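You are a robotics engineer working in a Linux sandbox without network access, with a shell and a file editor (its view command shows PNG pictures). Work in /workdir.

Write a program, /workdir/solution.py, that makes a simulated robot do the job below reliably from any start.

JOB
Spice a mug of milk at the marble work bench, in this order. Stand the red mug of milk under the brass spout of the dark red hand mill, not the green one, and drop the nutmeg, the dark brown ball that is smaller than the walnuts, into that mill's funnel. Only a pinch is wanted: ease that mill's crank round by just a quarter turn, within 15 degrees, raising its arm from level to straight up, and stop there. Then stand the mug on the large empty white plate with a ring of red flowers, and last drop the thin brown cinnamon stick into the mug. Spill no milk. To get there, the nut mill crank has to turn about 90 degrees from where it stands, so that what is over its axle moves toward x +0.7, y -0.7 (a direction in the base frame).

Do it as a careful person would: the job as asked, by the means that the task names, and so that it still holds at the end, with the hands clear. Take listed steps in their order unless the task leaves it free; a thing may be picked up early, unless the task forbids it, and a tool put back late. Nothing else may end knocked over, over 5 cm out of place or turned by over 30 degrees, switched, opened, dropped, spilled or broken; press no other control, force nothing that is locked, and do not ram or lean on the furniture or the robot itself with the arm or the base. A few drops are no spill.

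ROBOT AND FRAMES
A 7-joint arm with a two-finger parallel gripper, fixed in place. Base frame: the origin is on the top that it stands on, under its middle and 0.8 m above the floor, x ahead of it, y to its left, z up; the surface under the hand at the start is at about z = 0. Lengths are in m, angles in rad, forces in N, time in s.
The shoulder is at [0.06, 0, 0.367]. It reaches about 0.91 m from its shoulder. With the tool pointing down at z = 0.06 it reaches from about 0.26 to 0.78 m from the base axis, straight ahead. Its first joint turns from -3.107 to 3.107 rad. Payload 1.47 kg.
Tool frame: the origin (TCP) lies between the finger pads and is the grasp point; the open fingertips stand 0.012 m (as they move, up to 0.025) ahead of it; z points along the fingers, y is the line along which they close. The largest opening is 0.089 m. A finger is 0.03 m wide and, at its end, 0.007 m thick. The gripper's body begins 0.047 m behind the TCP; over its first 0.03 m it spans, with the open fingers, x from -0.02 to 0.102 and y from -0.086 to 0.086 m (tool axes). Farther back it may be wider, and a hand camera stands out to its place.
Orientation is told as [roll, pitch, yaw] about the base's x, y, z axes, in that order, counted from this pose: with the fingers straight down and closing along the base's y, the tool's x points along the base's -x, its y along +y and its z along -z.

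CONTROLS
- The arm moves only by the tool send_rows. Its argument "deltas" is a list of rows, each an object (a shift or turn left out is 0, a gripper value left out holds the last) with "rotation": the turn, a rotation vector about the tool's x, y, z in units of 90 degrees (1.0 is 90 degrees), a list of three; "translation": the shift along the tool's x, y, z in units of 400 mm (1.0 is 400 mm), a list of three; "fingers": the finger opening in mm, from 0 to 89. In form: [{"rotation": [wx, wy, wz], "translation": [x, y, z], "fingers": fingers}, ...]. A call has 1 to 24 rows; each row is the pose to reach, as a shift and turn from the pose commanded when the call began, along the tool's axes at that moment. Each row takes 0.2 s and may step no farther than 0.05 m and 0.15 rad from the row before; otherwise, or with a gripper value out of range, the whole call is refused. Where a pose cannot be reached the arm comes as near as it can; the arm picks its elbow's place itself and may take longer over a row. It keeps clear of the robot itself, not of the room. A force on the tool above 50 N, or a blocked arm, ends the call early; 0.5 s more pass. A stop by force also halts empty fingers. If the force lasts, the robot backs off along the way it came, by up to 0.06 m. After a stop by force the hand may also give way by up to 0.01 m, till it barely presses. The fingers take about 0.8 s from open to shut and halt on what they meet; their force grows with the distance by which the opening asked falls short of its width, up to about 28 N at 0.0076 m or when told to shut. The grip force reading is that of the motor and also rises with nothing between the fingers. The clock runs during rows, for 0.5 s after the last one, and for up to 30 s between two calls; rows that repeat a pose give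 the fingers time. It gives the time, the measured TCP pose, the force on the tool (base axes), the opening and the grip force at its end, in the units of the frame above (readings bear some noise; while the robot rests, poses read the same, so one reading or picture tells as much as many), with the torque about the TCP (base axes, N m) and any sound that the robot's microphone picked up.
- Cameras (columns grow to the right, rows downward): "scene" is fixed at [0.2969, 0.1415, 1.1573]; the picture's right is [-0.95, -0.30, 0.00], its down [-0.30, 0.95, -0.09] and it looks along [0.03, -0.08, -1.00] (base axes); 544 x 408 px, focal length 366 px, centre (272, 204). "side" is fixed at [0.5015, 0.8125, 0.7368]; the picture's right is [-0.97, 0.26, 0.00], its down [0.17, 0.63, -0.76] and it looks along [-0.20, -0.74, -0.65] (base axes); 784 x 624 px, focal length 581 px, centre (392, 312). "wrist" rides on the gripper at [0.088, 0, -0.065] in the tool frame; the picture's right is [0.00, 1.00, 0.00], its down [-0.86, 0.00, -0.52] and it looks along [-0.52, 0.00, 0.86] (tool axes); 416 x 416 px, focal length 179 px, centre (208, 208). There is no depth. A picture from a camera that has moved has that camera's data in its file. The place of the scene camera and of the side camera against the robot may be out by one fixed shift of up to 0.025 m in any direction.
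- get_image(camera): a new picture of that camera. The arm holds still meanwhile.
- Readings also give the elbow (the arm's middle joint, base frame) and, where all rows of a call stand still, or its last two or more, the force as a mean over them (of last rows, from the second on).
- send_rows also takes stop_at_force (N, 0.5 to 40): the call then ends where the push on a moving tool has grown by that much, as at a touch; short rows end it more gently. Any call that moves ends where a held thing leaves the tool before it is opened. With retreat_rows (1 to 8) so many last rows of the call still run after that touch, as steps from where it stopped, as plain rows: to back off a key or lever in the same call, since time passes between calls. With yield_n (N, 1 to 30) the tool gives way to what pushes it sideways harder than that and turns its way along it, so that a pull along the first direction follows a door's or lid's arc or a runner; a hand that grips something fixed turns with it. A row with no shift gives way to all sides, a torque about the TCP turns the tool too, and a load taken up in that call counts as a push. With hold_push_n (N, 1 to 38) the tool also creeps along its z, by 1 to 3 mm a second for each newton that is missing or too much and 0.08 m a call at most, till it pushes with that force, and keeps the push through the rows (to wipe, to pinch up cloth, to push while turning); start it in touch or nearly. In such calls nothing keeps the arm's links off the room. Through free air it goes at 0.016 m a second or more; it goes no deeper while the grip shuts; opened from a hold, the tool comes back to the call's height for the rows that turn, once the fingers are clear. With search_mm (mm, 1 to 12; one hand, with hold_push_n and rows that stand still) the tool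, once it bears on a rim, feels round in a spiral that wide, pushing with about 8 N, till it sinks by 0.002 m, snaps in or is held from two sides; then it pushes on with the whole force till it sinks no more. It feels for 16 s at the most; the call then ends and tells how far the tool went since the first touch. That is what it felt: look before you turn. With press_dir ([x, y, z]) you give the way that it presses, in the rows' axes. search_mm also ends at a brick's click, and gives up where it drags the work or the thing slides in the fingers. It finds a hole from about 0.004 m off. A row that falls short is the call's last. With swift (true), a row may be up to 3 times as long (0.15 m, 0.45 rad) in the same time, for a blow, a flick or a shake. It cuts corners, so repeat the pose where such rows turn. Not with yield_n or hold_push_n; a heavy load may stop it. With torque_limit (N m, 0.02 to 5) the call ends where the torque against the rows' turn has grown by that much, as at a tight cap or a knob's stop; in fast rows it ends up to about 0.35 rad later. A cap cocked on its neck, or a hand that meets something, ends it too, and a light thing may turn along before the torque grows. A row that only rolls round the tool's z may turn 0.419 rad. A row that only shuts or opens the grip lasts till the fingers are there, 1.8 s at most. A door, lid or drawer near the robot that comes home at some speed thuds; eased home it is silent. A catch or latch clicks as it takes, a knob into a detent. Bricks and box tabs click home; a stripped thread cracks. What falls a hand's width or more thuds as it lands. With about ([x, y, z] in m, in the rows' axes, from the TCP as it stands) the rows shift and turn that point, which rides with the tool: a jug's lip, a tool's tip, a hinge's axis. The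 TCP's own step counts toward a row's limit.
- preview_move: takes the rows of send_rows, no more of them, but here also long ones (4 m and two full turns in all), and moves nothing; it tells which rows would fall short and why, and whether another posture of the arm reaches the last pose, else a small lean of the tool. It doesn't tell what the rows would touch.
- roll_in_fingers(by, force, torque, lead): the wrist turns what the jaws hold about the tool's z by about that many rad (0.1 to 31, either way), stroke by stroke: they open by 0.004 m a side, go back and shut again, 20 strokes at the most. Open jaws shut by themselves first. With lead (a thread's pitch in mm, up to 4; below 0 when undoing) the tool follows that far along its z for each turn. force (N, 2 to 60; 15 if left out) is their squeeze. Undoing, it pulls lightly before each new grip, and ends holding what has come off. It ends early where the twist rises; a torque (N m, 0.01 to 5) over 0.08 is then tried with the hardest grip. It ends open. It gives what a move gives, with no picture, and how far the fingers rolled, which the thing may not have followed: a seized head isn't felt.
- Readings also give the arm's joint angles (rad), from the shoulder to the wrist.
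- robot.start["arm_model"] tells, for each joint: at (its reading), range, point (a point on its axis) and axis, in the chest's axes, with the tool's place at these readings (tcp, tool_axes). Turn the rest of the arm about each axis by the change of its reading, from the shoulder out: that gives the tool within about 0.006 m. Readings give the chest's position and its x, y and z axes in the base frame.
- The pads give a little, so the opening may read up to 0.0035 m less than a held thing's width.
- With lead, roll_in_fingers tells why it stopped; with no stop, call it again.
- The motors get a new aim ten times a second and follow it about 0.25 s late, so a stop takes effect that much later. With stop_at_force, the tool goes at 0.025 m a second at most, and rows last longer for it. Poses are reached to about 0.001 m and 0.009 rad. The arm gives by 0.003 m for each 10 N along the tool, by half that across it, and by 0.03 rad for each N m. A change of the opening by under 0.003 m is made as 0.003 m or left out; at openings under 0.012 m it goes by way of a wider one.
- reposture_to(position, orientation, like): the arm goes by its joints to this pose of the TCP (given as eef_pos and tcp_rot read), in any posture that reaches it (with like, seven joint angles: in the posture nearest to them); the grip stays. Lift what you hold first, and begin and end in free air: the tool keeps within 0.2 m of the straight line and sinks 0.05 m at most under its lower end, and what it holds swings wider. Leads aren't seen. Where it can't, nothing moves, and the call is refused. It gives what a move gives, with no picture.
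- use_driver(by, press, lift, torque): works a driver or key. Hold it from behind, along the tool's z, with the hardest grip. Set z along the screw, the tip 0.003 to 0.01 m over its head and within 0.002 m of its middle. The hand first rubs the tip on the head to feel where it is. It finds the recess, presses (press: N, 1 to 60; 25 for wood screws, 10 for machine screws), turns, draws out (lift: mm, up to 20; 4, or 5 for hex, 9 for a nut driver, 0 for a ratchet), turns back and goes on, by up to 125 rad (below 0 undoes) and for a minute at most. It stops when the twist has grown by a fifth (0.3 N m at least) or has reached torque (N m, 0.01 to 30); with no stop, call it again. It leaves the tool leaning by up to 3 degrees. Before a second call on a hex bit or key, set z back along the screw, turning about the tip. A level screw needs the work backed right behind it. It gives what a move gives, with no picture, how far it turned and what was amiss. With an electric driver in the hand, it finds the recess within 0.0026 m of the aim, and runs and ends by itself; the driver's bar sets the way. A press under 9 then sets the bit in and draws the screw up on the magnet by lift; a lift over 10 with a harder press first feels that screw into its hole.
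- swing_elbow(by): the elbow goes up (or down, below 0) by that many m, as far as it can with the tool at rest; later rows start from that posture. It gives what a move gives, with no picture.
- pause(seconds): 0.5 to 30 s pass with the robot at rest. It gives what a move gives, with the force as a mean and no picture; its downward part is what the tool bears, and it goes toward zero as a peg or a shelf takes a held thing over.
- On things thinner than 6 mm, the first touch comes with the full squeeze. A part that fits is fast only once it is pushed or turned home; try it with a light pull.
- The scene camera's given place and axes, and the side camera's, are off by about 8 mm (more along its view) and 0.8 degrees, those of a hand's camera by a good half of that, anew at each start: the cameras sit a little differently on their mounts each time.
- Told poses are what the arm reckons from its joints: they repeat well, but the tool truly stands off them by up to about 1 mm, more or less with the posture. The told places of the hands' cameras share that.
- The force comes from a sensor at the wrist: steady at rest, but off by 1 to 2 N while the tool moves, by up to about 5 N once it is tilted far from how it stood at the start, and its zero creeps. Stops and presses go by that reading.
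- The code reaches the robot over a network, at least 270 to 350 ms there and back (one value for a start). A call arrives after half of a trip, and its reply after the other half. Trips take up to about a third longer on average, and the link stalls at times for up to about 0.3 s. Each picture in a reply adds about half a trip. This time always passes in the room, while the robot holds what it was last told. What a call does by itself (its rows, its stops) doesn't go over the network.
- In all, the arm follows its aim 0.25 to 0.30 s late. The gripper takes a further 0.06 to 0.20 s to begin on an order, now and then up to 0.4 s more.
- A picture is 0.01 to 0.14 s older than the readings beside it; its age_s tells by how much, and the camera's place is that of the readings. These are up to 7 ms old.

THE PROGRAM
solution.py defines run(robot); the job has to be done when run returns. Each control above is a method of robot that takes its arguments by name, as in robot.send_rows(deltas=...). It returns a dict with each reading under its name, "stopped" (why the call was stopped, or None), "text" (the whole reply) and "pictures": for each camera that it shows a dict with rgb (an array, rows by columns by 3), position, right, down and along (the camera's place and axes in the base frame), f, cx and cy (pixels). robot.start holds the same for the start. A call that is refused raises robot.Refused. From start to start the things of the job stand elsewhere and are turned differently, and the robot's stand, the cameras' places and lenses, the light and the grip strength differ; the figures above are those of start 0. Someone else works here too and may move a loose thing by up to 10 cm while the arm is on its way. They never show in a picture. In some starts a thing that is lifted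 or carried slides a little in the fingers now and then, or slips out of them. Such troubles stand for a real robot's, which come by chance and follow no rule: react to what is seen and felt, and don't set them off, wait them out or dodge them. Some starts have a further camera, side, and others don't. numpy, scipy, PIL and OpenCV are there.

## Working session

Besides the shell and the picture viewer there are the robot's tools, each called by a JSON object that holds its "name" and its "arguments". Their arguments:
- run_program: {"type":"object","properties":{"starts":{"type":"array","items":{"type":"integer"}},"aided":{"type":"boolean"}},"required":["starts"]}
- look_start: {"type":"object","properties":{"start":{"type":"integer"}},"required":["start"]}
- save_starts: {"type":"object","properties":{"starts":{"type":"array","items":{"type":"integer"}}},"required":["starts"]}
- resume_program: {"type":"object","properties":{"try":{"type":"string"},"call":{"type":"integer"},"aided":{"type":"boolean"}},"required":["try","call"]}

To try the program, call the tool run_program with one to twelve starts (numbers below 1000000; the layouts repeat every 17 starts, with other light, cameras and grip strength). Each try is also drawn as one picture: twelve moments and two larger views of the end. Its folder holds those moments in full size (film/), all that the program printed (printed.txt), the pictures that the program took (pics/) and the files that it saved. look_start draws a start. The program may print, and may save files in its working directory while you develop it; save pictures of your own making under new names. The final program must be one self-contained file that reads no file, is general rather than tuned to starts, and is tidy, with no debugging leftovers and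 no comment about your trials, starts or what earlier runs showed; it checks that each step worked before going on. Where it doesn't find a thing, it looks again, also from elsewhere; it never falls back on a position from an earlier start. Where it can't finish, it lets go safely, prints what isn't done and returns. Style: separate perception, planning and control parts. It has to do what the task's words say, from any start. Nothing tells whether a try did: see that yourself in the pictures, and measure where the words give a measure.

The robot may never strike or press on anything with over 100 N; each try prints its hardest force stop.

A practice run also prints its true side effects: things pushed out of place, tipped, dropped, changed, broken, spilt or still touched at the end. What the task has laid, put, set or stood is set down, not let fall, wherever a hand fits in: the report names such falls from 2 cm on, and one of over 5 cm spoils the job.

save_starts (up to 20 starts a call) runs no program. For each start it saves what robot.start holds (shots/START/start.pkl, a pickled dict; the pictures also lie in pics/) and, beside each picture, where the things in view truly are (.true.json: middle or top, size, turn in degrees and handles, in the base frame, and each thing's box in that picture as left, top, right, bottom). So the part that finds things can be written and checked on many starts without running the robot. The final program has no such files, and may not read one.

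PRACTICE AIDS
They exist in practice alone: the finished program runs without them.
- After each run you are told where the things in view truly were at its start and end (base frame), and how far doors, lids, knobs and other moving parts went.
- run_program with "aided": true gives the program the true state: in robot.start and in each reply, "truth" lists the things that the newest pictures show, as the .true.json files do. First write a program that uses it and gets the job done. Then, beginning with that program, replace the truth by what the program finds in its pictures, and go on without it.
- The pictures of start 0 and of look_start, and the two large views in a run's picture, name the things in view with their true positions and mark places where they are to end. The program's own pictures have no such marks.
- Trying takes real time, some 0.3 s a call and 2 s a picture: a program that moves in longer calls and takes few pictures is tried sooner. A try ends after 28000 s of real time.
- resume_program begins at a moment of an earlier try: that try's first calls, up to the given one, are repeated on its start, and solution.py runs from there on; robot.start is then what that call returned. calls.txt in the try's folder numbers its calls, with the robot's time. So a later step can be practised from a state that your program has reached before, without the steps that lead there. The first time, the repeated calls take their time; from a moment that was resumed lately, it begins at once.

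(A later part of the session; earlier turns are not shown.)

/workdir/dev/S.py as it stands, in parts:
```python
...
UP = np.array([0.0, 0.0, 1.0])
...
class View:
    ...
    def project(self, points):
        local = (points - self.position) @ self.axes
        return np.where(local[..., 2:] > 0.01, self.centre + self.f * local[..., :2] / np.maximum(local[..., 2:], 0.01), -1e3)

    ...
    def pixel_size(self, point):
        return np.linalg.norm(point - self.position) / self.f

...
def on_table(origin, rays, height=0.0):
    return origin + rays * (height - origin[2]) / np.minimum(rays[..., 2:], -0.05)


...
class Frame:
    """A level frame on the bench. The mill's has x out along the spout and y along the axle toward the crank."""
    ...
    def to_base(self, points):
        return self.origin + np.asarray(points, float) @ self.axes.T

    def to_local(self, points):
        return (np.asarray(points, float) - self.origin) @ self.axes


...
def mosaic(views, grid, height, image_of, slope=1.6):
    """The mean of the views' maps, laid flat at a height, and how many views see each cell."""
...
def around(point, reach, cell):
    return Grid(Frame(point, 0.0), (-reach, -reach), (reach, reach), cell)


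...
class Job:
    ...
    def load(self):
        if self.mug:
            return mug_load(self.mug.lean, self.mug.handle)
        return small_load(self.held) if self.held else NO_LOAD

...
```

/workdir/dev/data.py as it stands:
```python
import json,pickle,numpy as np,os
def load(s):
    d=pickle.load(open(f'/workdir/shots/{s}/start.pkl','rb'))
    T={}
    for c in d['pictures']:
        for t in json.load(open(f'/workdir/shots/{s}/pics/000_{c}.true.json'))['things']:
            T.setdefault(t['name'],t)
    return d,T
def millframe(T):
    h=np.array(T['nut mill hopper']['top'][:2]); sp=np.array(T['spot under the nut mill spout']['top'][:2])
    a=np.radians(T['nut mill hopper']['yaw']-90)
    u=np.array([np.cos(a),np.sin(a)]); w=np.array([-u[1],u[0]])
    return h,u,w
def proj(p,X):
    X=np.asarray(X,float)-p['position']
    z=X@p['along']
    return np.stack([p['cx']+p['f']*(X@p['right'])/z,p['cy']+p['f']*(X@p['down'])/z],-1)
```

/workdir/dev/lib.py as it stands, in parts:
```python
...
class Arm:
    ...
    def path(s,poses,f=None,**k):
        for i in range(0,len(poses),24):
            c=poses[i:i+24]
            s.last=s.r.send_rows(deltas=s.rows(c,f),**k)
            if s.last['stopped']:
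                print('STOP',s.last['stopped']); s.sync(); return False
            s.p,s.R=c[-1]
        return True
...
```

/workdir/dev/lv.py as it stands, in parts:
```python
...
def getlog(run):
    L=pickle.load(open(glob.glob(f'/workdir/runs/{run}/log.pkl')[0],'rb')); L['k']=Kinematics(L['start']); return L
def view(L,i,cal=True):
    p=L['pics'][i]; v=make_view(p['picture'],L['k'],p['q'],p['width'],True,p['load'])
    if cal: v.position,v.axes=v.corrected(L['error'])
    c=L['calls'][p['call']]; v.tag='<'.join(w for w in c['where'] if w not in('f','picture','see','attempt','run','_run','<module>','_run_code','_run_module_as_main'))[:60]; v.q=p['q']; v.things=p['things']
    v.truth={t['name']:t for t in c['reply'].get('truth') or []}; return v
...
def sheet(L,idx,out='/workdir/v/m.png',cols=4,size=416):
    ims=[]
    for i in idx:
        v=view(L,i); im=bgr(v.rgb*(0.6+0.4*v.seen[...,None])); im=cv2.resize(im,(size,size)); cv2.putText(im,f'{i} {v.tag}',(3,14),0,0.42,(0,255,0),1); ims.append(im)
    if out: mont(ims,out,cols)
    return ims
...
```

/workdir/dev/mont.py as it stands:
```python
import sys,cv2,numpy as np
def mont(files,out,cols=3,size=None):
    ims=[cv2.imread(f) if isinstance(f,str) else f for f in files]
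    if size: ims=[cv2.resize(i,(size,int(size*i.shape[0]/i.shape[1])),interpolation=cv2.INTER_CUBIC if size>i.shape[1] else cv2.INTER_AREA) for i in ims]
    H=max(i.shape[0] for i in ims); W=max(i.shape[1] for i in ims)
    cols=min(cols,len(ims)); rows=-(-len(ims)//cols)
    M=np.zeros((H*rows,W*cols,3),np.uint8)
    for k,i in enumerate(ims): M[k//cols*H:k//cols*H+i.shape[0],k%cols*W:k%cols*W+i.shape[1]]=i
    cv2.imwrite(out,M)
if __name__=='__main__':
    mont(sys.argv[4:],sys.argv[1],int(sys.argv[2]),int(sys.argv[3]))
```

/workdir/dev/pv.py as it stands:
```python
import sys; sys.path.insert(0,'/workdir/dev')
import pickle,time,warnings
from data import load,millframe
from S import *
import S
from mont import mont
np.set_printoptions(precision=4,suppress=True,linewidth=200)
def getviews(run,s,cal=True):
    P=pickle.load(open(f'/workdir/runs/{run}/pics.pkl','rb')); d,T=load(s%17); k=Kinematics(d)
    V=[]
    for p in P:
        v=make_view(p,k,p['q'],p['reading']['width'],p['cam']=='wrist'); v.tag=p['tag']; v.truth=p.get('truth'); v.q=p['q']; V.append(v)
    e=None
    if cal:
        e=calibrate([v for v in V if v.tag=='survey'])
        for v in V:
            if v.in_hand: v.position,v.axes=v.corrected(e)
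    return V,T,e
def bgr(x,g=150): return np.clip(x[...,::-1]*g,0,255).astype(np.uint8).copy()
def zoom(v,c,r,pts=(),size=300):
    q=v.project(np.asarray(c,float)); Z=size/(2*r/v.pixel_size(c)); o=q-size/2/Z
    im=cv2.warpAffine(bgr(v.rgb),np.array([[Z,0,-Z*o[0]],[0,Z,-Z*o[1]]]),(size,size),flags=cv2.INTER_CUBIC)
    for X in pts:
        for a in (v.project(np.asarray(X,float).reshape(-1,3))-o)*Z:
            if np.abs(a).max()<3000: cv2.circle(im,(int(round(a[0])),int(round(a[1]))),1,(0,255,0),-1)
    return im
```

View /workdir/v/m.png

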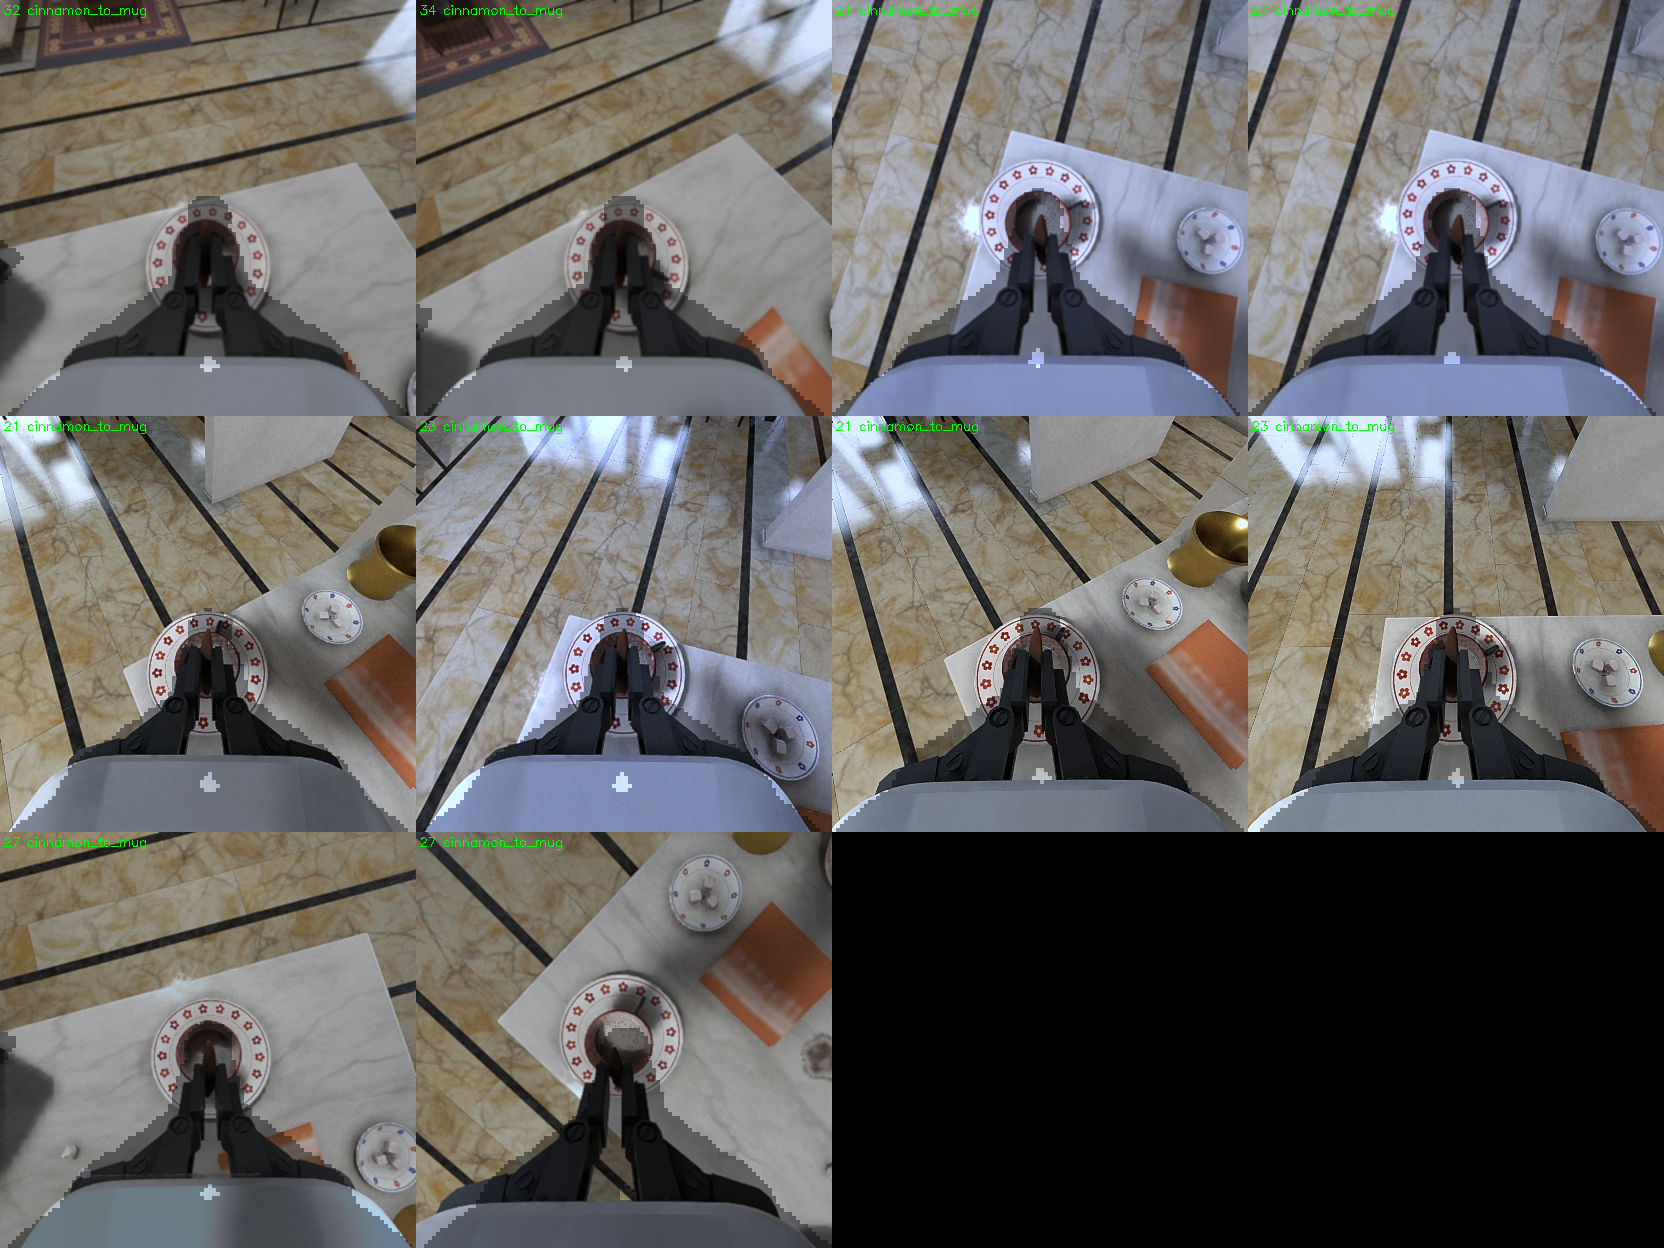

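```bash
cd /workdir && cat src/20_view.py src/30_world.py src/22_relief.py; sed -n 1,75p src/10_arm.py
```

```text
# ---------------------------------------------------------------- perception: pictures

def ramp(x, low, high):
    return np.clip((x - low) / (high - low), 0, 1)


class View:
    """One picture with its camera's place; what the robot itself hides is marked as unseen."""

    def __init__(self, picture, robot_spheres, in_hand):
        self.in_hand = in_hand
        self.told = np.array(picture["position"], float), Rotation.from_matrix(
            np.column_stack([picture["right"], picture["down"], picture["along"]])).as_matrix()
        self.position, self.axes = self.told
        self.f, self.centre = picture["f"], np.array([picture["cx"], picture["cy"]]) - 0.5
        self.raw = np.ascontiguousarray(picture["rgb"][..., :3])
        self.seen = self._past_robot(robot_spheres)
        self.rgb = self._balanced()
        r, g, b = np.moveaxis(np.log(self.rgb + 0.1), -1, 0)
        self.rosy, self.golden = r - g, g - b
        self.ink, self.dark = -np.minimum(g, b), -np.maximum(r, g)

    def colour(self, name):
        """How much each pixel looks like a material, from 0 to 1."""
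        rosy, golden = self.rosy, self.golden
        return {"red": lambda: ramp(rosy, 0.12, 0.35) * ramp(rosy - 2 * golden, 0.0, 0.2),
                "copper": lambda: ramp(rosy, 0.3, 0.5) * ramp(golden, 0.1, 0.25),
                "brass": lambda: ramp(golden, 0.15, 0.35) * ramp(golden - rosy, -0.05, 0.1),
                "wood": lambda: ramp(rosy + golden, 0.08, 0.25) * ramp(self.dark, 0.2, 0.5)}[name]()

    def corrected(self, error):
        position, axes = self.told
        return position + axes @ error[:3], axes @ Rotation.from_rotvec(error[3:]).as_matrix()

    def rays(self, pixels, axes=None):
        flat = np.concatenate([(pixels - self.centre) / self.f, np.ones(pixels.shape[:-1] + (1,))], -1)
        return flat / np.linalg.norm(flat, axis=-1, keepdims=True) @ (self.axes if axes is None else axes).T

    def project(self, points):
        local = (points - self.position) @ self.axes
        return np.where(local[..., 2:] > 0.01, self.centre + self.f * local[..., :2] / np.maximum(local[..., 2:], 0.01), -1e3)

    def at_pixels(self, image, pixels):
        grid = pixels.reshape(-1, pixels.shape[-2], 2).astype(np.float32)
        return cv2.remap(image, grid, None, cv2.INTER_LINEAR).reshape(pixels.shape[:-1] + image.shape[2:])

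    def sample(self, points, image=None):
        """The picture's values at points in space, and whether each is in sight."""
        pixels = self.project(points)
        return self.at_pixels(self.rgb if image is None else image, pixels), self.at_pixels(self.seen, pixels) > 0.99

    def pixel_size(self, point):
        return np.linalg.norm(point - self.position) / self.f

    def _past_robot(self, spheres):
        height, width = self.raw.shape[:2]
        rays = self.rays(np.dstack(np.meshgrid(np.arange(0, width, 4) + 1.5, np.arange(0, height, 4) + 1.5)))
        offset, radius = spheres[:, :3] - self.position, spheres[:, 3] + (0.005 if self.in_hand else 0.015)
        apart = np.linalg.norm(offset, axis=1)
        tangent = np.where(apart > radius + 0.012, np.sqrt(np.maximum(apart ** 2 - radius ** 2, 0)), np.inf)
        hidden = (rays @ offset.T > tangent).any(-1)
        ends = np.stack([(c - self.position) / (rays + 1e-9) for c in (STAND_LOW - 0.006, STAND_HIGH + 0.006)])
        hidden |= ends.max(0).min(-1) > np.maximum(ends.min(0).max(-1), 0)
        return cv2.resize((~hidden).astype(np.float32), (width, height), interpolation=cv2.INTER_NEAREST)

    def _balanced(self):
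        """The picture scaled so that the pale, almost colourless marble reads about (1, 1, 1)."""
        rgb = self.raw.astype(np.float32) + 4
        some = rgb[::3, ::3][self.seen[::3, ::3] > 0]
        if len(some) < 100:
            return rgb / 150
        some = some[some.min(1) >= np.percentile(some.min(1), 40)]
        tint = np.log(some[:, [0, 2]] / some[:, [1]])
        mode = np.median(tint, 0)
        for reach in (0.1, 0.06, 0.04, 0.03):
            near = np.linalg.norm(tint - mode, axis=1)
            near = near <= max(reach, np.percentile(near, 10))
            mode = np.median(tint[near], 0)
        return rgb / np.median(some[near], 0)


def match_features(views):
    """Pairs of pixels that show the same spot in two views: (first, second, pixels in each)."""
    sift, found, pairs = cv2.SIFT_create(1500, contrastThreshold=0.008, enable_precise_upscale=True), [], []
    for view in views:
        grey = np.clip(160 * view.rgb.mean(2), 0, 255).astype(np.uint8)
        keys, codes = sift.detectAndCompute(grey, cv2.erode(view.seen, np.ones((7, 7))).astype(np.uint8))
        found.append((np.array([k.pt for k in keys]), codes))
    for i, j in itertools.combinations(range(len(views)), 2):
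        (first, first_codes), (second, second_codes) = found[i], found[j]
        if min(len(first), len(second)) < 10:
            continue
        spots = [on_table(v.position, v.rays(p)) for v, p in ((views[i], first), (views[j], second))]
        near = (cdist(*spots) < 0.06).astype(np.uint8)
        best = [m[0] for m in cv2.BFMatcher().knnMatch(first_codes, second_codes, 2, near)
                if len(m) == 2 and m[0].distance < min(0.7 * m[1].distance, 260)]
        if best:
            pairs.append((i, j, first[[m.queryIdx for m in best]], second[[m.trainIdx for m in best]]))
    return pairs


def on_table(origin, rays, height=0.0):
    return origin + rays * (height - origin[2]) / np.minimum(rays[..., 2:], -0.05)


def calibrate(views):
    """How the hand camera sits off its told place (shift and turn in its own axes), from spots seen twice.

    Two rays to one spot have to meet, and for spots in the marble they have to meet at z = 0.
    """
    pairs = match_features(views)
    if sum(len(p[2]) for p in pairs) < 60:
        return None

    def gaps(error):
        poses, out = [v.corrected(error) for v in views], []
        for i, j, first, second in pairs:
            (a, a_axes), (b, b_axes) = poses[i], poses[j]
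            gap = on_table(a, views[i].rays(first, a_axes)) - on_table(b, views[j].rays(second, b_axes))
            middle = on_table(a, views[i].rays(first, a_axes))
            parallax = (a - middle) / a[2] - (b - middle) / b[2]
            parallax /= np.linalg.norm(parallax, axis=1, keepdims=True) + 1e-9
            blur = np.hypot(*[np.sum((c - middle) ** 2, 1) / c[2] for c in (a, b)]) / views[i].f
            out.append(np.column_stack([np.cross(parallax, gap)[:, 2], np.sum(parallax * gap, 1)]) / blur[:, None])
        return np.vstack(out)

    def misfit(error, weights):
        return np.concatenate([(gaps(error) * weights).ravel(), 0.3 * error / [0.005, 0.005, 0.007, 0.008, 0.008, 0.008]])

    error = np.zeros(6)
    for scale in (4, 2, 1, 0.6, 0.4, 0.3, 0.3, 0.3):
        off = gaps(error) / scale
        weights = 1 / (1 + np.column_stack([off[:, 0] ** 2, np.sum(off ** 2, 1)]))
        error = optimize.least_squares(misfit, error, args=(weights,), x_scale=0.005, max_nfev=2).x
    return error if np.sum(np.abs(gaps(error)).max(1) < 0.5) >= 40 else None


def make_view(picture, kinematics, q, opening, in_hand, load=NO_LOAD):
    body, fingers = hand_spheres(opening)
    hand = np.vstack([body[body[:, 0] < 0.03] if in_hand else body, fingers, load])
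    posts = beads([0.06, 0, 0.12], [0.06, 0, 0.26], 0.06, 4) + beads(POLE + 0.1 * UP, POLE + UP, POLE_RADIUS, 30)
    return View(picture, np.vstack(kinematics.spheres(q, hand) + [posts]), in_hand)
# ---------------------------------------------------------------- planning: what has to be kept clear of

FAR = 9.0
# Boxes in the mill's frame: the wall, the shelf above it, and the row of tall things on both sides of the mill.
WALL_SIDE = [((-FAR, -FAR, -FAR), (-0.14, FAR, FAR)), ((-FAR, -FAR, 0.61), (0.05, FAR, FAR)),
             ((-FAR, -FAR, -FAR), (0.07, -0.14, 0.40)), ((-FAR, -FAR, -FAR), (0.12, -0.12, 0.12)),
             ((-FAR, 0.22, -FAR), (0.06, FAR, 0.295)), ((-FAR, 0.245, -FAR), (0.12, FAR, 0.18)),
             ((-FAR, 0.33, -FAR), (0.12, FAR, 0.32)), ((-FAR, 0.52, -FAR), (0.30, FAR, 0.35))]
MILL_RODS = [((0, 0, 0), (0, 0, 0.19), 0.022), ((0, -0.03, AXLE_HEIGHT), (0, 0.03, AXLE_HEIGHT), 0.038),
             ((0, 0, AXLE_HEIGHT), (0, 0.085, AXLE_HEIGHT), 0.014), ((0.03, 0, 0.172), (0.098, 0, 0.146), 0.014),
             ((0.098, 0, 0.146), (0.103, 0, 0.134), 0.014)]
# Round things, as rods in the plane of (distance from the axis, height).
FUNNEL_SHAPE = [((0.026, 0.222), (0.049, FUNNEL_RIM), 0.002), ((0, FUNNEL_FLOOR), (0.028, FUNNEL_FLOOR), 0.002)]
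MUG_SHAPE = [((0.033, 0), (0.038, 0.073), 0.002), ((0, 0.02), (0.015, 0.02), 0.02)]
PLATE_SHAPE = [((0, 0.004), (0.06, 0.004), 0.005), ((0.06, 0.006), (0.092, 0.019), 0.004)]
HANDLE_CURVE = [(0.04, 0.062), (0.058, 0.061), (0.066, 0.046), (0.060, 0.026), (0.04, 0.018)]
FOOTPRINT = {"mug": 0.07, "plate": 0.115, NUTMEG: 0.035, CINNAMON: 0.05}


def rods_distance(points, rods):
    out = np.inf
    for a, b, radius in rods:
        offset, along = points - a, np.subtract(b, a)
        offset -= np.clip(offset @ along / (along @ along), 0, 1)[:, None] * along
        out = np.minimum(out, np.sqrt(np.einsum("ij,ij->i", offset, offset)) - radius)
    return out


def round_distance(points, foot, shape):
    offset = points - foot
    return rods_distance(np.column_stack([np.hypot(offset[:, 0], offset[:, 1]), offset[:, 2]]), shape)


class World:
    """The robot's stand, the wall side, the mill, the measured clutter and the loose things of the job."""

    LEVEL = 0.005

    def __init__(self):
        self.mill, self.crank, self.things = None, 0.0, {}
        self.grid = self.relief = self.field = None

    def set_relief(self, grid, relief):
        x, y = grid.local[..., 0], grid.local[..., 1]
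        self.grid, self.field = grid, None
        self.relief = np.where((x < 0.17) & (y > -0.11) & (y < 0.09) | (x < 0.14) & (np.abs(y - 0.1) < 0.11), 0, relief)

    def place(self, name, thing):
        """Note where a loose thing is; from then on it no longer counts as clutter there."""
        self.things[name] = thing
        own = self.grid.near(thing.position, FOOTPRINT[name])
        if name == "mug" and thing.yaw is not None:
            own |= self.grid.near(thing.position + 0.06 * heading(thing.yaw), 0.035)
        if self.relief[own].any():
            self.relief[own], self.field = 0, None

    def distance(self, points, skip=()):
        """The distance of points from the nearest obstacle (0.1 at most), leaving out the named ones."""
        shape, points = points.shape[:-1], points.reshape(-1, 3)
        out = np.minimum(np.hypot(*(points - POLE)[:, :2].T) - POLE_RADIUS, 0.1)
        if "bench" not in skip:
            out = np.minimum(out, points[:, 2])
        if self.mill is None:
            return np.minimum(out, np.inf if "clutter" in skip else points[:, 2] - 0.40).reshape(shape)
        local = self.mill.to_local(points)

        def lower(where, distances):
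            if where.any():
                out[where] = np.minimum(out[where], distances(points[where], local[where]))

        lower(points[:, 2] < 0.21, lambda p, _: box_distance(p, STAND_LOW, STAND_HIGH))
        lower(points[:, 2] < STAND_LOW[2], lambda p, _: np.hypot(p[:, 0], p[:, 1]) - PEDESTAL_RADIUS)
        lower((points[:, 2] < 0.32) & ("clutter" not in skip), lambda p, _: self._clutter(p))
        for low, high in WALL_SIDE:
            lower(local[:, 0] < high[0] + 0.1, lambda _, p: box_distance(p, np.array(low), np.array(high)))
        lower((np.abs(local) < 0.24 + 0.15 * UP).all(1), lambda _, p: self._mill(p, skip))
        for name, thing in self.things.items():
            lower((np.abs(points - thing.position) < 0.19).all(1), lambda p, _: self._loose(p, name, skip))
        return out.reshape(shape)

    def _mill(self, local, skip):
        knob = knob_centre(np.array(self.crank))
        crank = [((0, 0.09, AXLE_HEIGHT), (knob[0], 0.09, knob[2]), 0.006), (knob - [0, 0.03, 0], knob + [0, 0.025, 0], 0.012)]
        return np.min([rods_distance(local, MILL_RODS + ([] if "crank" in skip else crank)),
                       round_distance(local, np.zeros(3), FUNNEL_SHAPE),
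                       box_distance(local, np.array([-0.075, -0.057, -FAR]), np.array([0.039, 0.057, 0.011]))], 0)

    def _loose(self, points, name, skip):
        position, yaw = self.things[name]
        if name == "plate":
            return np.inf if name in skip else round_distance(points, position, PLATE_SHAPE)
        if name == "mug":
            out = np.inf if name in skip else round_distance(points, position, MUG_SHAPE)
            if "handle" in skip:
                return out
            if yaw is None:
                return np.minimum(out, round_distance(points, position, [((0.055, 0.03), (0.055, 0.055), 0.012)]))
            curve = [position + r * heading(yaw) + z * UP for r, z in HANDLE_CURVE]
            return np.minimum(out, rods_distance(points, [(a, b, 0.007) for a, b in zip(curve, curve[1:])]))
        half = (name.length - name.width) / 2 * heading(yaw)
        return np.inf if name in skip else rods_distance(points, [(position - half, position + half, name.width / 2)])

    def _clutter(self, points):
        if self.relief is None:
            return points[:, 2] - 0.2
        if self.field is None:
            heights = self.LEVEL * np.arange(56, dtype=np.float32)[:, None, None]
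            squares = np.full((len(heights),) + self.grid.shape, 0.01, np.float32)
            for top in np.arange(0.01, self.relief.max() + 0.009, 0.01, dtype=np.float32):
                flat = cv2.distanceTransform(np.uint8(self.relief < top - 0.009), cv2.DIST_L2, 5) * self.grid.cell
                np.minimum(squares, np.minimum(flat, 1) ** 2 + np.maximum(heights - top, 0) ** 2, out=squares)
            self.field = np.sqrt(squares) - 0.001
        cells = np.column_stack([points[:, 2] / self.LEVEL, self.grid.index(points)])
        inside = np.clip(np.round(cells).astype(int), 0, np.array(self.field.shape) - 1)
        beyond = np.linalg.norm((cells - inside)[:, 1:], axis=1) * self.grid.cell
        return np.maximum(self.field[tuple(inside.T)], np.where(beyond > 0.01, beyond, -1))
# ---------------------------------------------------------------- perception: how high the clutter stands

UNSEEN_HEIGHT = 0.1


class Frame:
    """A level frame on the bench. The mill's has x out along the spout and y along the axle toward the crank."""

    def __init__(self, origin, yaw):
        self.origin, self.yaw, self.axes = np.array([origin[0], origin[1], 0.0]), float(yaw), turn(2, yaw)

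    def to_base(self, points):
        return self.origin + np.asarray(points, float) @ self.axes.T

    def to_local(self, points):
        return (np.asarray(points, float) - self.origin) @ self.axes


class Grid:
    """Square cells over a rectangle of a level frame."""

    def __init__(self, frame, low, high, cell):
        self.frame, self.low, self.cell = frame, np.array(low, float), cell
        x, y = np.meshgrid(*[np.arange(a, b, cell) for a, b in zip(low, high)], indexing="ij")
        self.local = np.dstack([x, y, 0 * x])
        self.points = frame.to_base(self.local)
        self.shape = x.shape

    def index(self, points):
        return (self.frame.to_local(points)[..., :2] - self.low) / self.cell

    def point(self, index):
        return self.frame.to_base([*(self.low + self.cell * np.asarray(index)), 0.0])

    def near(self, point, radius):
        return np.linalg.norm(self.points[..., :2] - point[:2], axis=-1) < radius


def bench_grid(mill, cell):
    return Grid(mill, (-0.06, -0.62), (0.78, 0.62), cell)


def box_distance(points, low, high):
    out = np.maximum(low - points, points - high)
    return np.sqrt(np.einsum("...i,...i", *[np.maximum(out, 0)] * 2)) + np.minimum(out.max(-1), 0)


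def blurred(image, sigma):
    return cv2.GaussianBlur(image, (0, 0), sigma)


def disc(radius):
    return cv2.getStructuringElement(cv2.MORPH_ELLIPSE, (2 * round(radius) + 1,) * 2)


def steep_enough(view, points, slope):
    return np.linalg.norm(points[..., :2] - view.position[:2], axis=-1) < slope * (view.position[2] - points[..., 2])


def measure_relief(views, grid):
    """The height of each cell: the level at which the views' local patterns agree, where they clearly do."""
    levels = np.arange(0, 0.17, 0.005)
    features = []
    for view in views:
        log = np.log(view.rgb + 0.15)
        features.append(np.dstack([log.mean(2), log[..., 0] - log[..., 1], log[..., 2] - log[..., 1]]))
    agreement, counts = [], []
    for level in levels:
        total, squares, count = 0, 0, 0
        for view, image in zip(views, features):
            values, seen = view.sample(grid.points + level * UP, image)
            seen = cv2.erode((seen & steep_enough(view, grid.points, 1.35)).astype(np.float32), disc(3))
            values = values - blurred(values, 2.0)
            values *= (seen / np.sqrt(blurred(np.einsum("ijk,ijk->ij", values, values), 1.8) + 0.015 ** 2))[..., None]
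            total, squares, count = total + values, squares + np.einsum("ijk,ijk->ij", values, values), count + seen
        shared = np.einsum("ijk,ijk->ij", total, total) - squares
        agreement.append(blurred(shared / (count * (count - 1) + 2.5), 1.6))
        counts.append(count)
    agreement = np.array(agreement)
    best, height = agreement.max(0), levels[agreement.argmax(0)]
    raised = (best > 0.3) & (best > agreement[0] + 0.08) & (height > 0.004)
    raised &= box_distance(grid.points + 0.08 * UP, STAND_LOW, STAND_HIGH) > 0.008
    labels, number = ndimage.label(raised)
    girth = grid.cell * np.sqrt(np.bincount(labels.ravel()))
    tall = ndimage.mean(height, labels, np.arange(number + 1))
    raised &= (girth > np.maximum(0.009, 0.3 * tall))[labels]
    height = fill_hollows(ndimage.median_filter(np.where(raised, height, 0), 3), levels)
    hidden = (np.max(counts[:8], 0) < 3) & (box_distance(grid.points + 0.08 * UP, STAND_LOW, STAND_HIGH) > 0.07)
    hidden = cv2.morphologyEx(hidden.astype(np.uint8), cv2.MORPH_OPEN, disc(6))
    return np.maximum(height + 0.005 * (height > 0), UNSEEN_HEIGHT * hidden)


def fill_hollows(height, levels):
    """Only the rims of tins, cups and bowls show well, so what a rim encloses counts as solid."""
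    filled = height.copy()
    for level in levels[1:]:
        closed = ndimage.binary_fill_holes(cv2.dilate((height >= level - 1e-4).astype(np.uint8), disc(3)))
        filled = np.maximum(filled, level * cv2.erode(closed.astype(np.uint8), disc(3)))
    return filled
# ---------------------------------------------------------------- the arm's geometry

DOWN = np.diag([-1.0, 1.0, -1.0])
UP = np.array([0.0, 0.0, 1.0])
OPEN = 0.0888
NO_LOAD = np.zeros((0, 4))


def turn(axis, angle):
    """Rotation matrices about a coordinate axis (0, 1, 2), for any array of angles."""
    angle = np.asarray(angle, float)
    i, j = (axis + 1) % 3, (axis + 2) % 3
    m = np.zeros(angle.shape + (3, 3))
    m[..., axis, axis] = 1
    m[..., i, i] = m[..., j, j] = np.cos(angle)
    m[..., j, i] = np.sin(angle)
    m[..., i, j] = -m[..., j, i]
    return m


def heading(angle):
    angle = np.asarray(angle, float)
    return np.stack([np.cos(angle), np.sin(angle), 0 * angle], -1)


def wrap(angle):
    return (angle + np.pi) % (2 * np.pi) - np.pi


def tool_axes(yaw, lean=0.0, side=0.0):
    """Fingers down, leaning toward `yaw` (camera underneath for lean > 0) and then along their closing line."""
    return turn(2, yaw) @ turn(0, side) @ turn(1, -np.asarray(lean, float)) @ DOWN


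def tool_angles(axes):
    """The yaw, lean and side lean that give these axes."""
    yaw, side, back = Rotation.from_matrix(axes @ DOWN).as_euler("ZXY").T
    return yaw, -back, side


def rotation_between(a, b):
    """Rotation vectors, in base axes, that take the axes a to the axes b."""
    m = b @ np.swapaxes(a, -1, -2)
    return Rotation.from_matrix(m.reshape(-1, 3, 3)).as_rotvec().reshape(m.shape[:-1])


def tip_reach(opening):
    """How far the fingertips stand ahead of the TCP; they swing forward as they close."""
    return -0.0305 + np.sqrt(0.0555 ** 2 - (0.0357 - (OPEN - opening) / 2) ** 2)


def beads(a, b, radius, count):
    return [[*p, radius] for p in np.linspace(a, b, count)]


def hand_spheres(opening):
    """Spheres (x, y, z, radius in the tool frame) round the body, camera and linkage, and round the fingers."""
    half, tip = opening / 2, tip_reach(opening)
    body = beads([0, 0, -0.165], [0, 0, -0.135], 0.042, 2)
    body += beads([0, -0.018, -0.112], [0, 0.018, -0.112], 0.037, 2)
    body += beads([0, -0.026, -0.086], [0, 0.026, -0.086], 0.030, 3)
    body += beads([0, -0.035, -0.064], [0, 0.035, -0.064], 0.021, 4)
    body += beads([-0.042, 0, -0.128], [-0.042, 0, -0.102], 0.022, 2)
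    body += beads([0.040, 0, -0.125], [0.078, 0, -0.092], 0.011, 4) + [[0.096, 0, -0.078, 0.024]]
    fingers = []
    for s in (-1, 1):
        knuckle = np.array([0, s * (half + 0.030), tip - 0.066])
        body += beads([0, s * 0.050, -0.080], knuckle, 0.013, 3)
        body += beads(knuckle, [0, s * (half + 0.011), tip - 0.048], 0.013, 3)[1:]
        for x in (-0.0105, 0, 0.0105):
            fingers += beads([x, s * (half + 0.004), tip - 0.004], [x, s * (half + 0.006), tip - 0.036], 0.005, 4)
    return np.array(body), np.array(fingers)


LINK_SPHERES = [np.array(s) for s in (
```

```bash
cd /workdir && export OMP_NUM_THREADS=1 && cat > /tmp/a.py <<'E'
import sys; sys.path.insert(0,'/workdir/dev')
from lv import *
ims=[]
for run in ('008_start17','008_start27','008_start18'):
    L=getlog(run); print(run,'cal',L['error'])
    T0={t['name']:t for t in L['start']['truth']}
    print(' true nutmeg',T0['nutmeg']['centre'])
    last=None; shown=0
    for i,p in enumerate(L['pics']):
        v=view(L,i)
        if 'pick' in v.tag and 'nutmeg' in v.tag or 'nutmeg' in v.tag:
            nxt=L['pics'][i+1]['things'] if i+1<len(L['pics']) else L['things']
            print('  ',i,v.tag,'before',p['things'].get('nutmeg',[None])[0],'after',nxt.get('nutmeg',[None])[0])
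            if shown<4:
                shown+=1
                im=sheet(L,[i],None)[0]
                for P,c in ((np.array(T0['nutmeg']['centre']),(0,255,0)),(nxt.get('nutmeg',[np.zeros(3)])[0],(0,0,255))):
                    cv2.circle(im,tuple(np.int32(v.project(P[None])[0])),14,c,1)
                ims.append(im)
mont(ims,'/workdir/v/m.png',4)
E
python3 /tmp/a.py
```

```text
008_start17 cal [-0.003  0.002 -0.     0.001 -0.    -0.003]
 true nutmeg [0.231, 0.21, 0.009]
   10 pick<nutmeg_to_funnel before [0.233 0.209 0.009] after [0.284 0.356 0.009]
   11 look_at<locate<known<pick<nutmeg_to_funnel before [0.284 0.356 0.009] after [0.407 0.253 0.009]
   12 look_at<locate<known<pick<nutmeg_to_funnel before [0.407 0.253 0.009] after [0.407 0.253 0.009]
   13 look_at<locate<known<pick<nutmeg_to_funnel before [0.407 0.253 0.009] after [0.299 0.376 0.009]
   14 look_at<locate<known<pick<nutmeg_to_funnel before [0.299 0.376 0.009] after [0.299 0.376 0.009]
   15 look_at<locate<known<pick<nutmeg_to_funnel before [0.299 0.376 0.009] after [0.433 0.3   0.009]
   16 look_at<locate<known<pick<nutmeg_to_funnel before [0.433 0.3   0.009] after [0.433 0.3   0.009]
   17 look_at<locate<known<pick<nutmeg_to_funnel before [0.433 0.3   0.009] after [0.283 0.273 0.009]
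   18 look_at<locate<known<pick<nutmeg_to_funnel before [0.283 0.273 0.009] after [0.233 0.21  0.009]
   19 pick<nutmeg_to_funnel before [0.233 0.21  0.009] after [0.284 0.356 0.009]
   20 look_at<locate<known<pick<nutmeg_to_funnel before [0.284 0.356 0.009] after [0.406 0.254 0.009]
   21 look_at<locate<known<pick<nutmeg_to_funnel before [0.406 0.254 0.009] after [0.406 0.254 0.009]
008_start27 cal [-0.004 -0.     0.001  0.009 -0.005 -0.006]
 true nutmeg [0.331, -0.021, 0.009]
   10 look_at<locate<known<pick<nutmeg_to_funnel before [0.417 0.412 0.009] after [0.385 0.252 0.009]
   11 look_at<locate<known<pick<nutmeg_to_funnel before [0.385 0.252 0.009] after [0.439 0.261 0.009]
   12 look_at<locate<known<pick<nutmeg_to_funnel before [0.439 0.261 0.009] after [0.325 0.305 0.009]
   13 look_at<locate<known<pick<nutmeg_to_funnel before [0.325 0.305 0.009] after [0.414 0.251 0.009]
   14 look_at<locate<known<pick<nutmeg_to_funnel before [0.414 0.251 0.009] after [0.359 0.263 0.009]
   15 look_at<locate<known<pick<nutmeg_to_funnel before [0.359 0.263 0.009] after [0.385 0.253 0.009]
   16 look_at<locate<known<pick<nutmeg_to_funnel before [0.385 0.253 0.009] after [0.384 0.253 0.009]
008_start18 cal [ 0.002 -0.004 -0.008  0.004 -0.001 -0.002]
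 true nutmeg [0.385, -0.028, 0.009]
   12 look_at<locate<known<pick<nutmeg_to_funnel before [ 0.386 -0.027  0.009] after [ 0.385 -0.027  0.009]
   13 pick<nutmeg_to_funnel before [ 0.385 -0.027  0.009] after [0.553 0.142 0.009]
   14 pick<nutmeg_to_funnel before [0.553 0.142 0.009] after [0.699 0.117 0.009]
   15 look_at<locate<known<pick<nutmeg_to_funnel before [0.699 0.117 0.009] after [0.699 0.117 0.009]
   16 look_at<locate<known<pick<nutmeg_to_funnel before [0.699 0.117 0.009] after [ 0.756 -0.152  0.009]
   17 look_at<locate<known<pick<nutmeg_to_funnel before [ 0.756 -0.152  0.009] after [ 0.386 -0.028  0.009]
   18 look_at<locate<known<pick<nutmeg_to_funnel before [ 0.386 -0.028  0.009] after [ 0.385 -0.027  0.009]
   19 pick<nutmeg_to_funnel before [ 0.385 -0.027  0.009] after [ 0.385 -0.028  0.009]
   20 nutmeg_to_funnel before [ 0.385 -0.028  0.009] after None
   21 nutmeg_to_funnel before None after None
```

View /workdir/v/m.png

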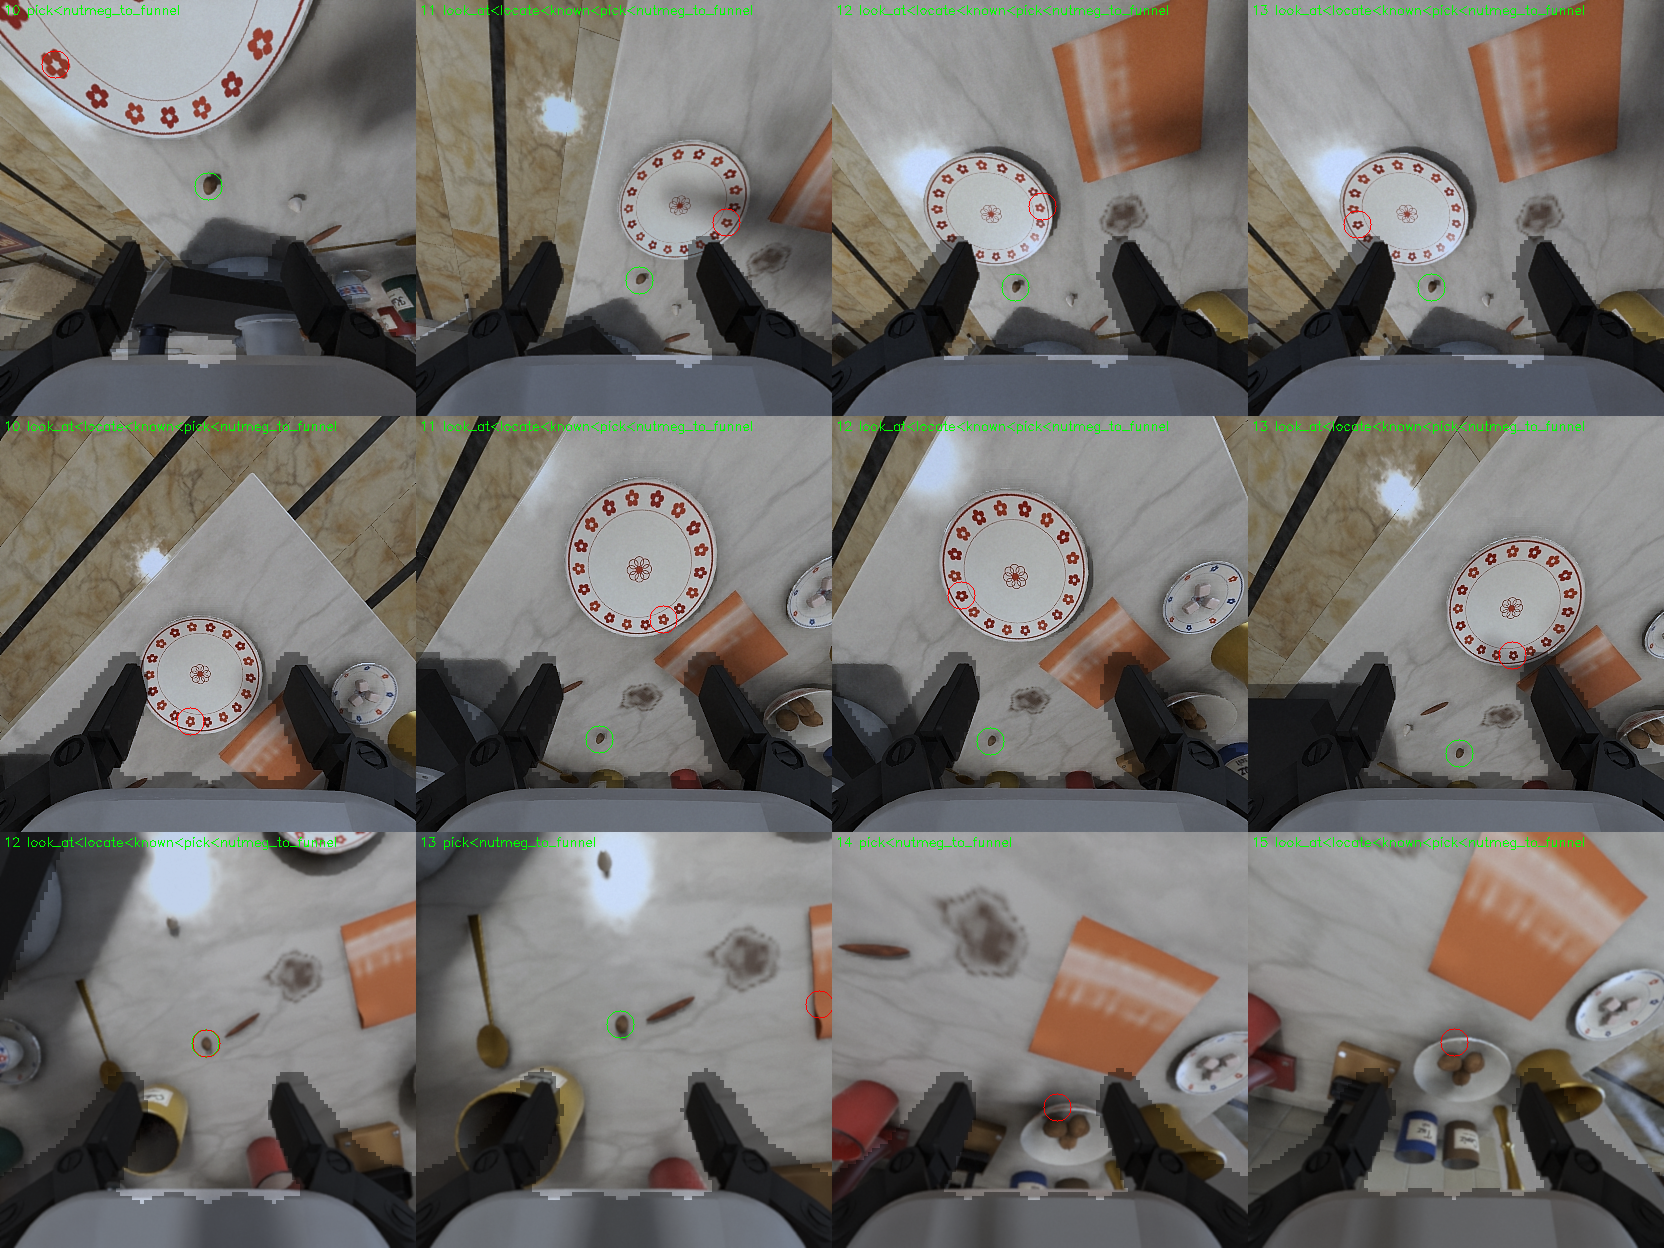

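```bash
cd /workdir && export OMP_NUM_THREADS=1 OPENBLAS_NUM_THREADS=1 && cat > /tmp/feat.py <<'E'
import sys; sys.path.insert(0,'/workdir/dev')
from lv import *
import os
def blobs(views,grid,level):
    rgb,count=[],None
    maps=[mosaic(views,grid,level,f) for f in (lambda v: np.clip(v.rosy+v.golden,0,1),lambda v:v.golden,lambda v:v.rosy,lambda v:v.ink,lambda v:v.dark)]
    count=maps[0][1]; warm,golden,rosy,ink,dark=[m[0] for m in maps]
    labels,_=ndimage.label((warm>0.13)&(ink>0.25)); pad=int(0.014/grid.cell); out=[]
    for label,box in enumerate(ndimage.find_objects(labels),1):
        cut=any(s.start<pad or s.stop+pad>n for s,n in zip(box,grid.shape))
        box=tuple(slice(max(0,s.start-pad),s.stop+pad) for s in box)
        blob=labels[box]==label
        if not 0.8e-4<blob.sum()*grid.cell**2<25e-4 or cut: continue
        peak=np.percentile(warm[box][blob],85); blob&=warm[box]>0.45*peak
        if blob.sum()<10: continue
        cells=grid.points[box][blob]; spread,axes=np.linalg.eigh(np.cov(cells[:,:2].T)); w,l=4*np.sqrt(np.maximum(spread,1e-9))
        d=ndimage.distance_transform_edt(~blob)*grid.cell; halo=(d>0.004)&(d<0.008); far=(d>0.004)&(d<0.014)
        core=blob&(warm[box]>0.7*peak)
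        c=cells.mean(0); v=views[0]
        out.append(dict(p=c+level*UP,yaw=np.arctan2(axes[1,1],axes[0,1]),area=blob.sum()*grid.cell**2*1e6,w=w*1e3,l=l*1e3,peak=peak,golden=golden[box][core].mean(),rosy=rosy[box][core].mean(),
            dark=dark[box][core].mean(),ink=ink[box][core].mean(),hdark=np.median(dark[box][far]),hwarm=np.median(warm[box][halo]),hfrac=np.mean(warm[box][far]>0.4*peak),seen=np.mean(count[box][halo]>0),
            solid=blob.sum()*grid.cell**2/(np.pi/4*w*l),slope=np.linalg.norm((c-v.position)[:2])/v.position[2] if len(views)==1 else -1,px=v.pixel_size(c)*1e3))
    return out
R=[]
for d in sorted(glob.glob('/workdir/runs/00[68]_*'))[int(sys.argv[1])::2]:
    run=os.path.basename(d)
    try: L=getlog(run)
    except Exception as e: print(run,e); continue
    T={t['name']:t for t in L['start']['truth']}; sv=[]; n=0
    mill=Frame(*L['mill'])
    for i,p in enumerate(L['pics']):
        if i>40: break
        v=view(L,i); T.update(v.truth)
        for c in L['calls'][:p['call']+1]:
            T.update({t['name']:t for t in (c.get('reply',{}).get('truth') or [])})
        if 'survey' in v.tag: sv.append(v); T0=dict(T)
        ctr=on_table(v.position,v.axes[:,2]); 
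        if np.linalg.norm((ctr-v.position)[:2])>0.5: continue
        for b in blobs([v],around((ctr+v.position)/2*[1,1,0],0.33,0.001),0.0075):
            R.append(dict(b,run=run,i=i,local=mill.to_local(b['p']),dn=np.linalg.norm(b['p']-T['nutmeg']['centre']) if 'nutmeg' in T else 9,dc=np.linalg.norm(b['p']-T['cinnamon stick']['centre']) if 'cinnamon stick' in T else 9,dp=np.linalg.norm((b['p']-T['dessert plate']['centre'])[:2]) if 'dessert plate' in T else 9))
    for b in blobs(sv,around(mill.to_base([0.45,-0.05,0]),0.5,0.0015),0.0075):
        T=T0
        R.append(dict(b,run=run,i=-1,local=mill.to_local(b['p']),dn=np.linalg.norm(b['p']-T['nutmeg']['centre']) if 'nutmeg' in T else 9,dc=np.linalg.norm(b['p']-T['cinnamon stick']['centre']) if 'cinnamon stick' in T else 9,dp=np.linalg.norm((b['p']-T['dessert plate']['centre'])[:2]) if 'dessert plate' in T else 9))
pickle.dump(R,open(f'/tmp/feat{sys.argv[1]}.pkl','wb')); print(len(R))
E
time (timeout 280 python3 /tmp/feat.py 0 & timeout 280 python3 /tmp/feat.py 1; wait)
cat > /tmp/feat2.py <<'E'
import pickle,numpy as np
np.set_printoptions(precision=2,suppress=True,linewidth=200)
R=pickle.load(open('/tmp/feat0.pkl','rb'))+pickle.load(open('/tmp/feat1.pkl','rb'))
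for r in R: r['rel']=r['dark']-r['hdark']; r['hue']=r['golden']/(r['golden']+r['rosy'])
K=['area','w','l','peak','hue','dark','rel','ink','hwarm','hfrac','seen','solid','slope','px']
G={'nut':[r for r in R if r['dn']<0.008],'cin':[r for r in R if r['dc']<0.012],'flower':[r for r in R if r['dp']<0.1 and r['dn']>0.03 and r['dc']>0.04],'other':[r for r in R if r['dp']>0.1 and r['dn']>0.03 and r['dc']>0.04]}
if __name__=='__main__':
  for g,rs in G.items():
    print(g,len(rs))
    for k in K: print('   ',k,np.percentile([r[k] for r in rs],[0,2,10,50,90,98,100]))
E
python3 /tmp/feat2.py
```

```text
2671
2774
nut 134
    area [181.  198.9 223.6 276.5 342.1 377.7 403. ]
    w [11.79 12.97 14.23 15.83 17.62 18.69 20.83]
    l [18.12 18.44 19.36 22.04 25.85 30.35 32.04]
    peak [0.3  0.31 0.34 0.38 0.44 0.48 0.54]
    hue [0.45 0.46 0.48 0.5  0.52 0.54 0.56]
    dark [0.29 0.37 0.4  0.49 0.64 0.68 0.94]
    rel [0.31 0.33 0.39 0.54 0.7  0.82 0.91]
    ink [0.56 0.66 0.73 0.83 1.02 1.11 1.45]
    hwarm [0.   0.   0.   0.01 0.02 0.04 0.05]
    hfrac [0.   0.   0.   0.   0.   0.   0.01]
    seen [0.43 0.99 1.   1.   1.   1.   1.  ]
    solid [0.96 0.99 0.99 0.99 0.99 1.   1.  ]
    slope [-1.   -1.   -1.    0.41  0.77  1.21  1.38]
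    px [0.81 1.15 1.24 2.72 3.16 3.77 4.27]
cin 140
    area [ 88.   237.9  377.9  460.5  546.75 614.31 725.  ]
    w [ 3.38  7.18  8.64  9.93 11.23 13.35 14.34]
    l [31.32 36.82 54.49 60.12 64.67 66.1  66.71]
    peak [0.19 0.29 0.4  0.49 0.58 0.66 0.67]
    hue [0.02 0.29 0.32 0.34 0.37 0.41 0.45]
    dark [0.15 0.31 0.34 0.44 0.56 0.63 0.85]
    rel [0.3  0.3  0.39 0.52 0.71 0.86 1.05]
    ink [0.32 0.64 0.73 0.9  1.06 1.19 1.49]
    hwarm [0.   0.   0.   0.   0.02 0.03 0.04]
    hfrac [0.   0.   0.   0.   0.   0.01 0.01]
    seen [0.62 0.72 1.   1.   1.   1.   1.  ]
    solid [0.89 0.94 0.98 0.99 0.99 1.   1.  ]
    slope [-1.   -1.   -1.    0.44  0.89  1.11  1.2 ]
    px [0.82 1.09 1.22 2.69 3.17 3.68 3.94]
flower 2047
    area [  56.     81.     91.    119.    166.5   509.08 2362.  ]
    w [  3.65   6.73  11.54  13.62  14.93  41.93 262.11]
    l [  8.86  13.76  14.55  16.04  46.34 157.35 294.87]
    peak [0.15 0.22 0.38 0.69 0.99 1.   1.  ]
    hue [-0.43 -0.11  0.01  0.16  0.26  0.48  0.67]
    dark [-0.17 -0.05 -0.    0.15  0.6   0.92  1.42]
    rel [-0.11  0.14  0.24  0.38  0.57  0.85  1.24]
    ink [0.28 0.38 0.45 0.87 1.27 1.47 1.88]
    hwarm [0.   0.   0.   0.   0.01 0.05 0.13]
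    hfrac [0.   0.   0.   0.01 0.12 0.23 0.68]
    seen [0.15 0.57 0.83 1.   1.   1.   1.  ]
    solid [0.02 0.08 0.54 0.68 0.79 0.92 0.99]
    slope [-1.   -1.    0.15  0.33  0.71  1.07  1.46]
    px [0.53 0.76 1.52 1.69 2.71 3.22 5.88]
other 3117
    area [  48.     81.32   91.6   205.   1072.   1855.4  2490.  ]
    w [ 2.13  3.18  6.26 12.36 31.31 45.85 72.17]
    l [  8.38  13.31  16.45  32.17  74.75 121.02 284.95]
    peak [0.14 0.16 0.19 0.3  0.48 0.78 0.96]
    hue [-0.18  0.24  0.43  0.67  0.74  0.76  1.18]
    dark [-0.26 -0.1  -0.03  0.09  0.91  1.57  1.81]
    rel [-0.66 -0.16  0.02  0.08  0.5   0.95  1.73]
    ink [0.26 0.27 0.28 0.35 1.27 1.77 1.99]
    hwarm [0.   0.   0.   0.11 0.22 0.26 0.37]
    hfrac [0.   0.   0.   0.43 1.   1.   1.  ]
    seen [0.07 0.48 0.61 1.   1.   1.   1.  ]
    solid [0.11 0.37 0.53 0.81 0.95 0.97 1.  ]
    slope [-1.   -1.   -0.38  0.7   1.16  1.48  1.55]
    px [0.72 1.31 1.83 2.46 3.18 4.67 6.23]
real	1m12.713s
user	2m8.988s
sys	0m14.064s
```

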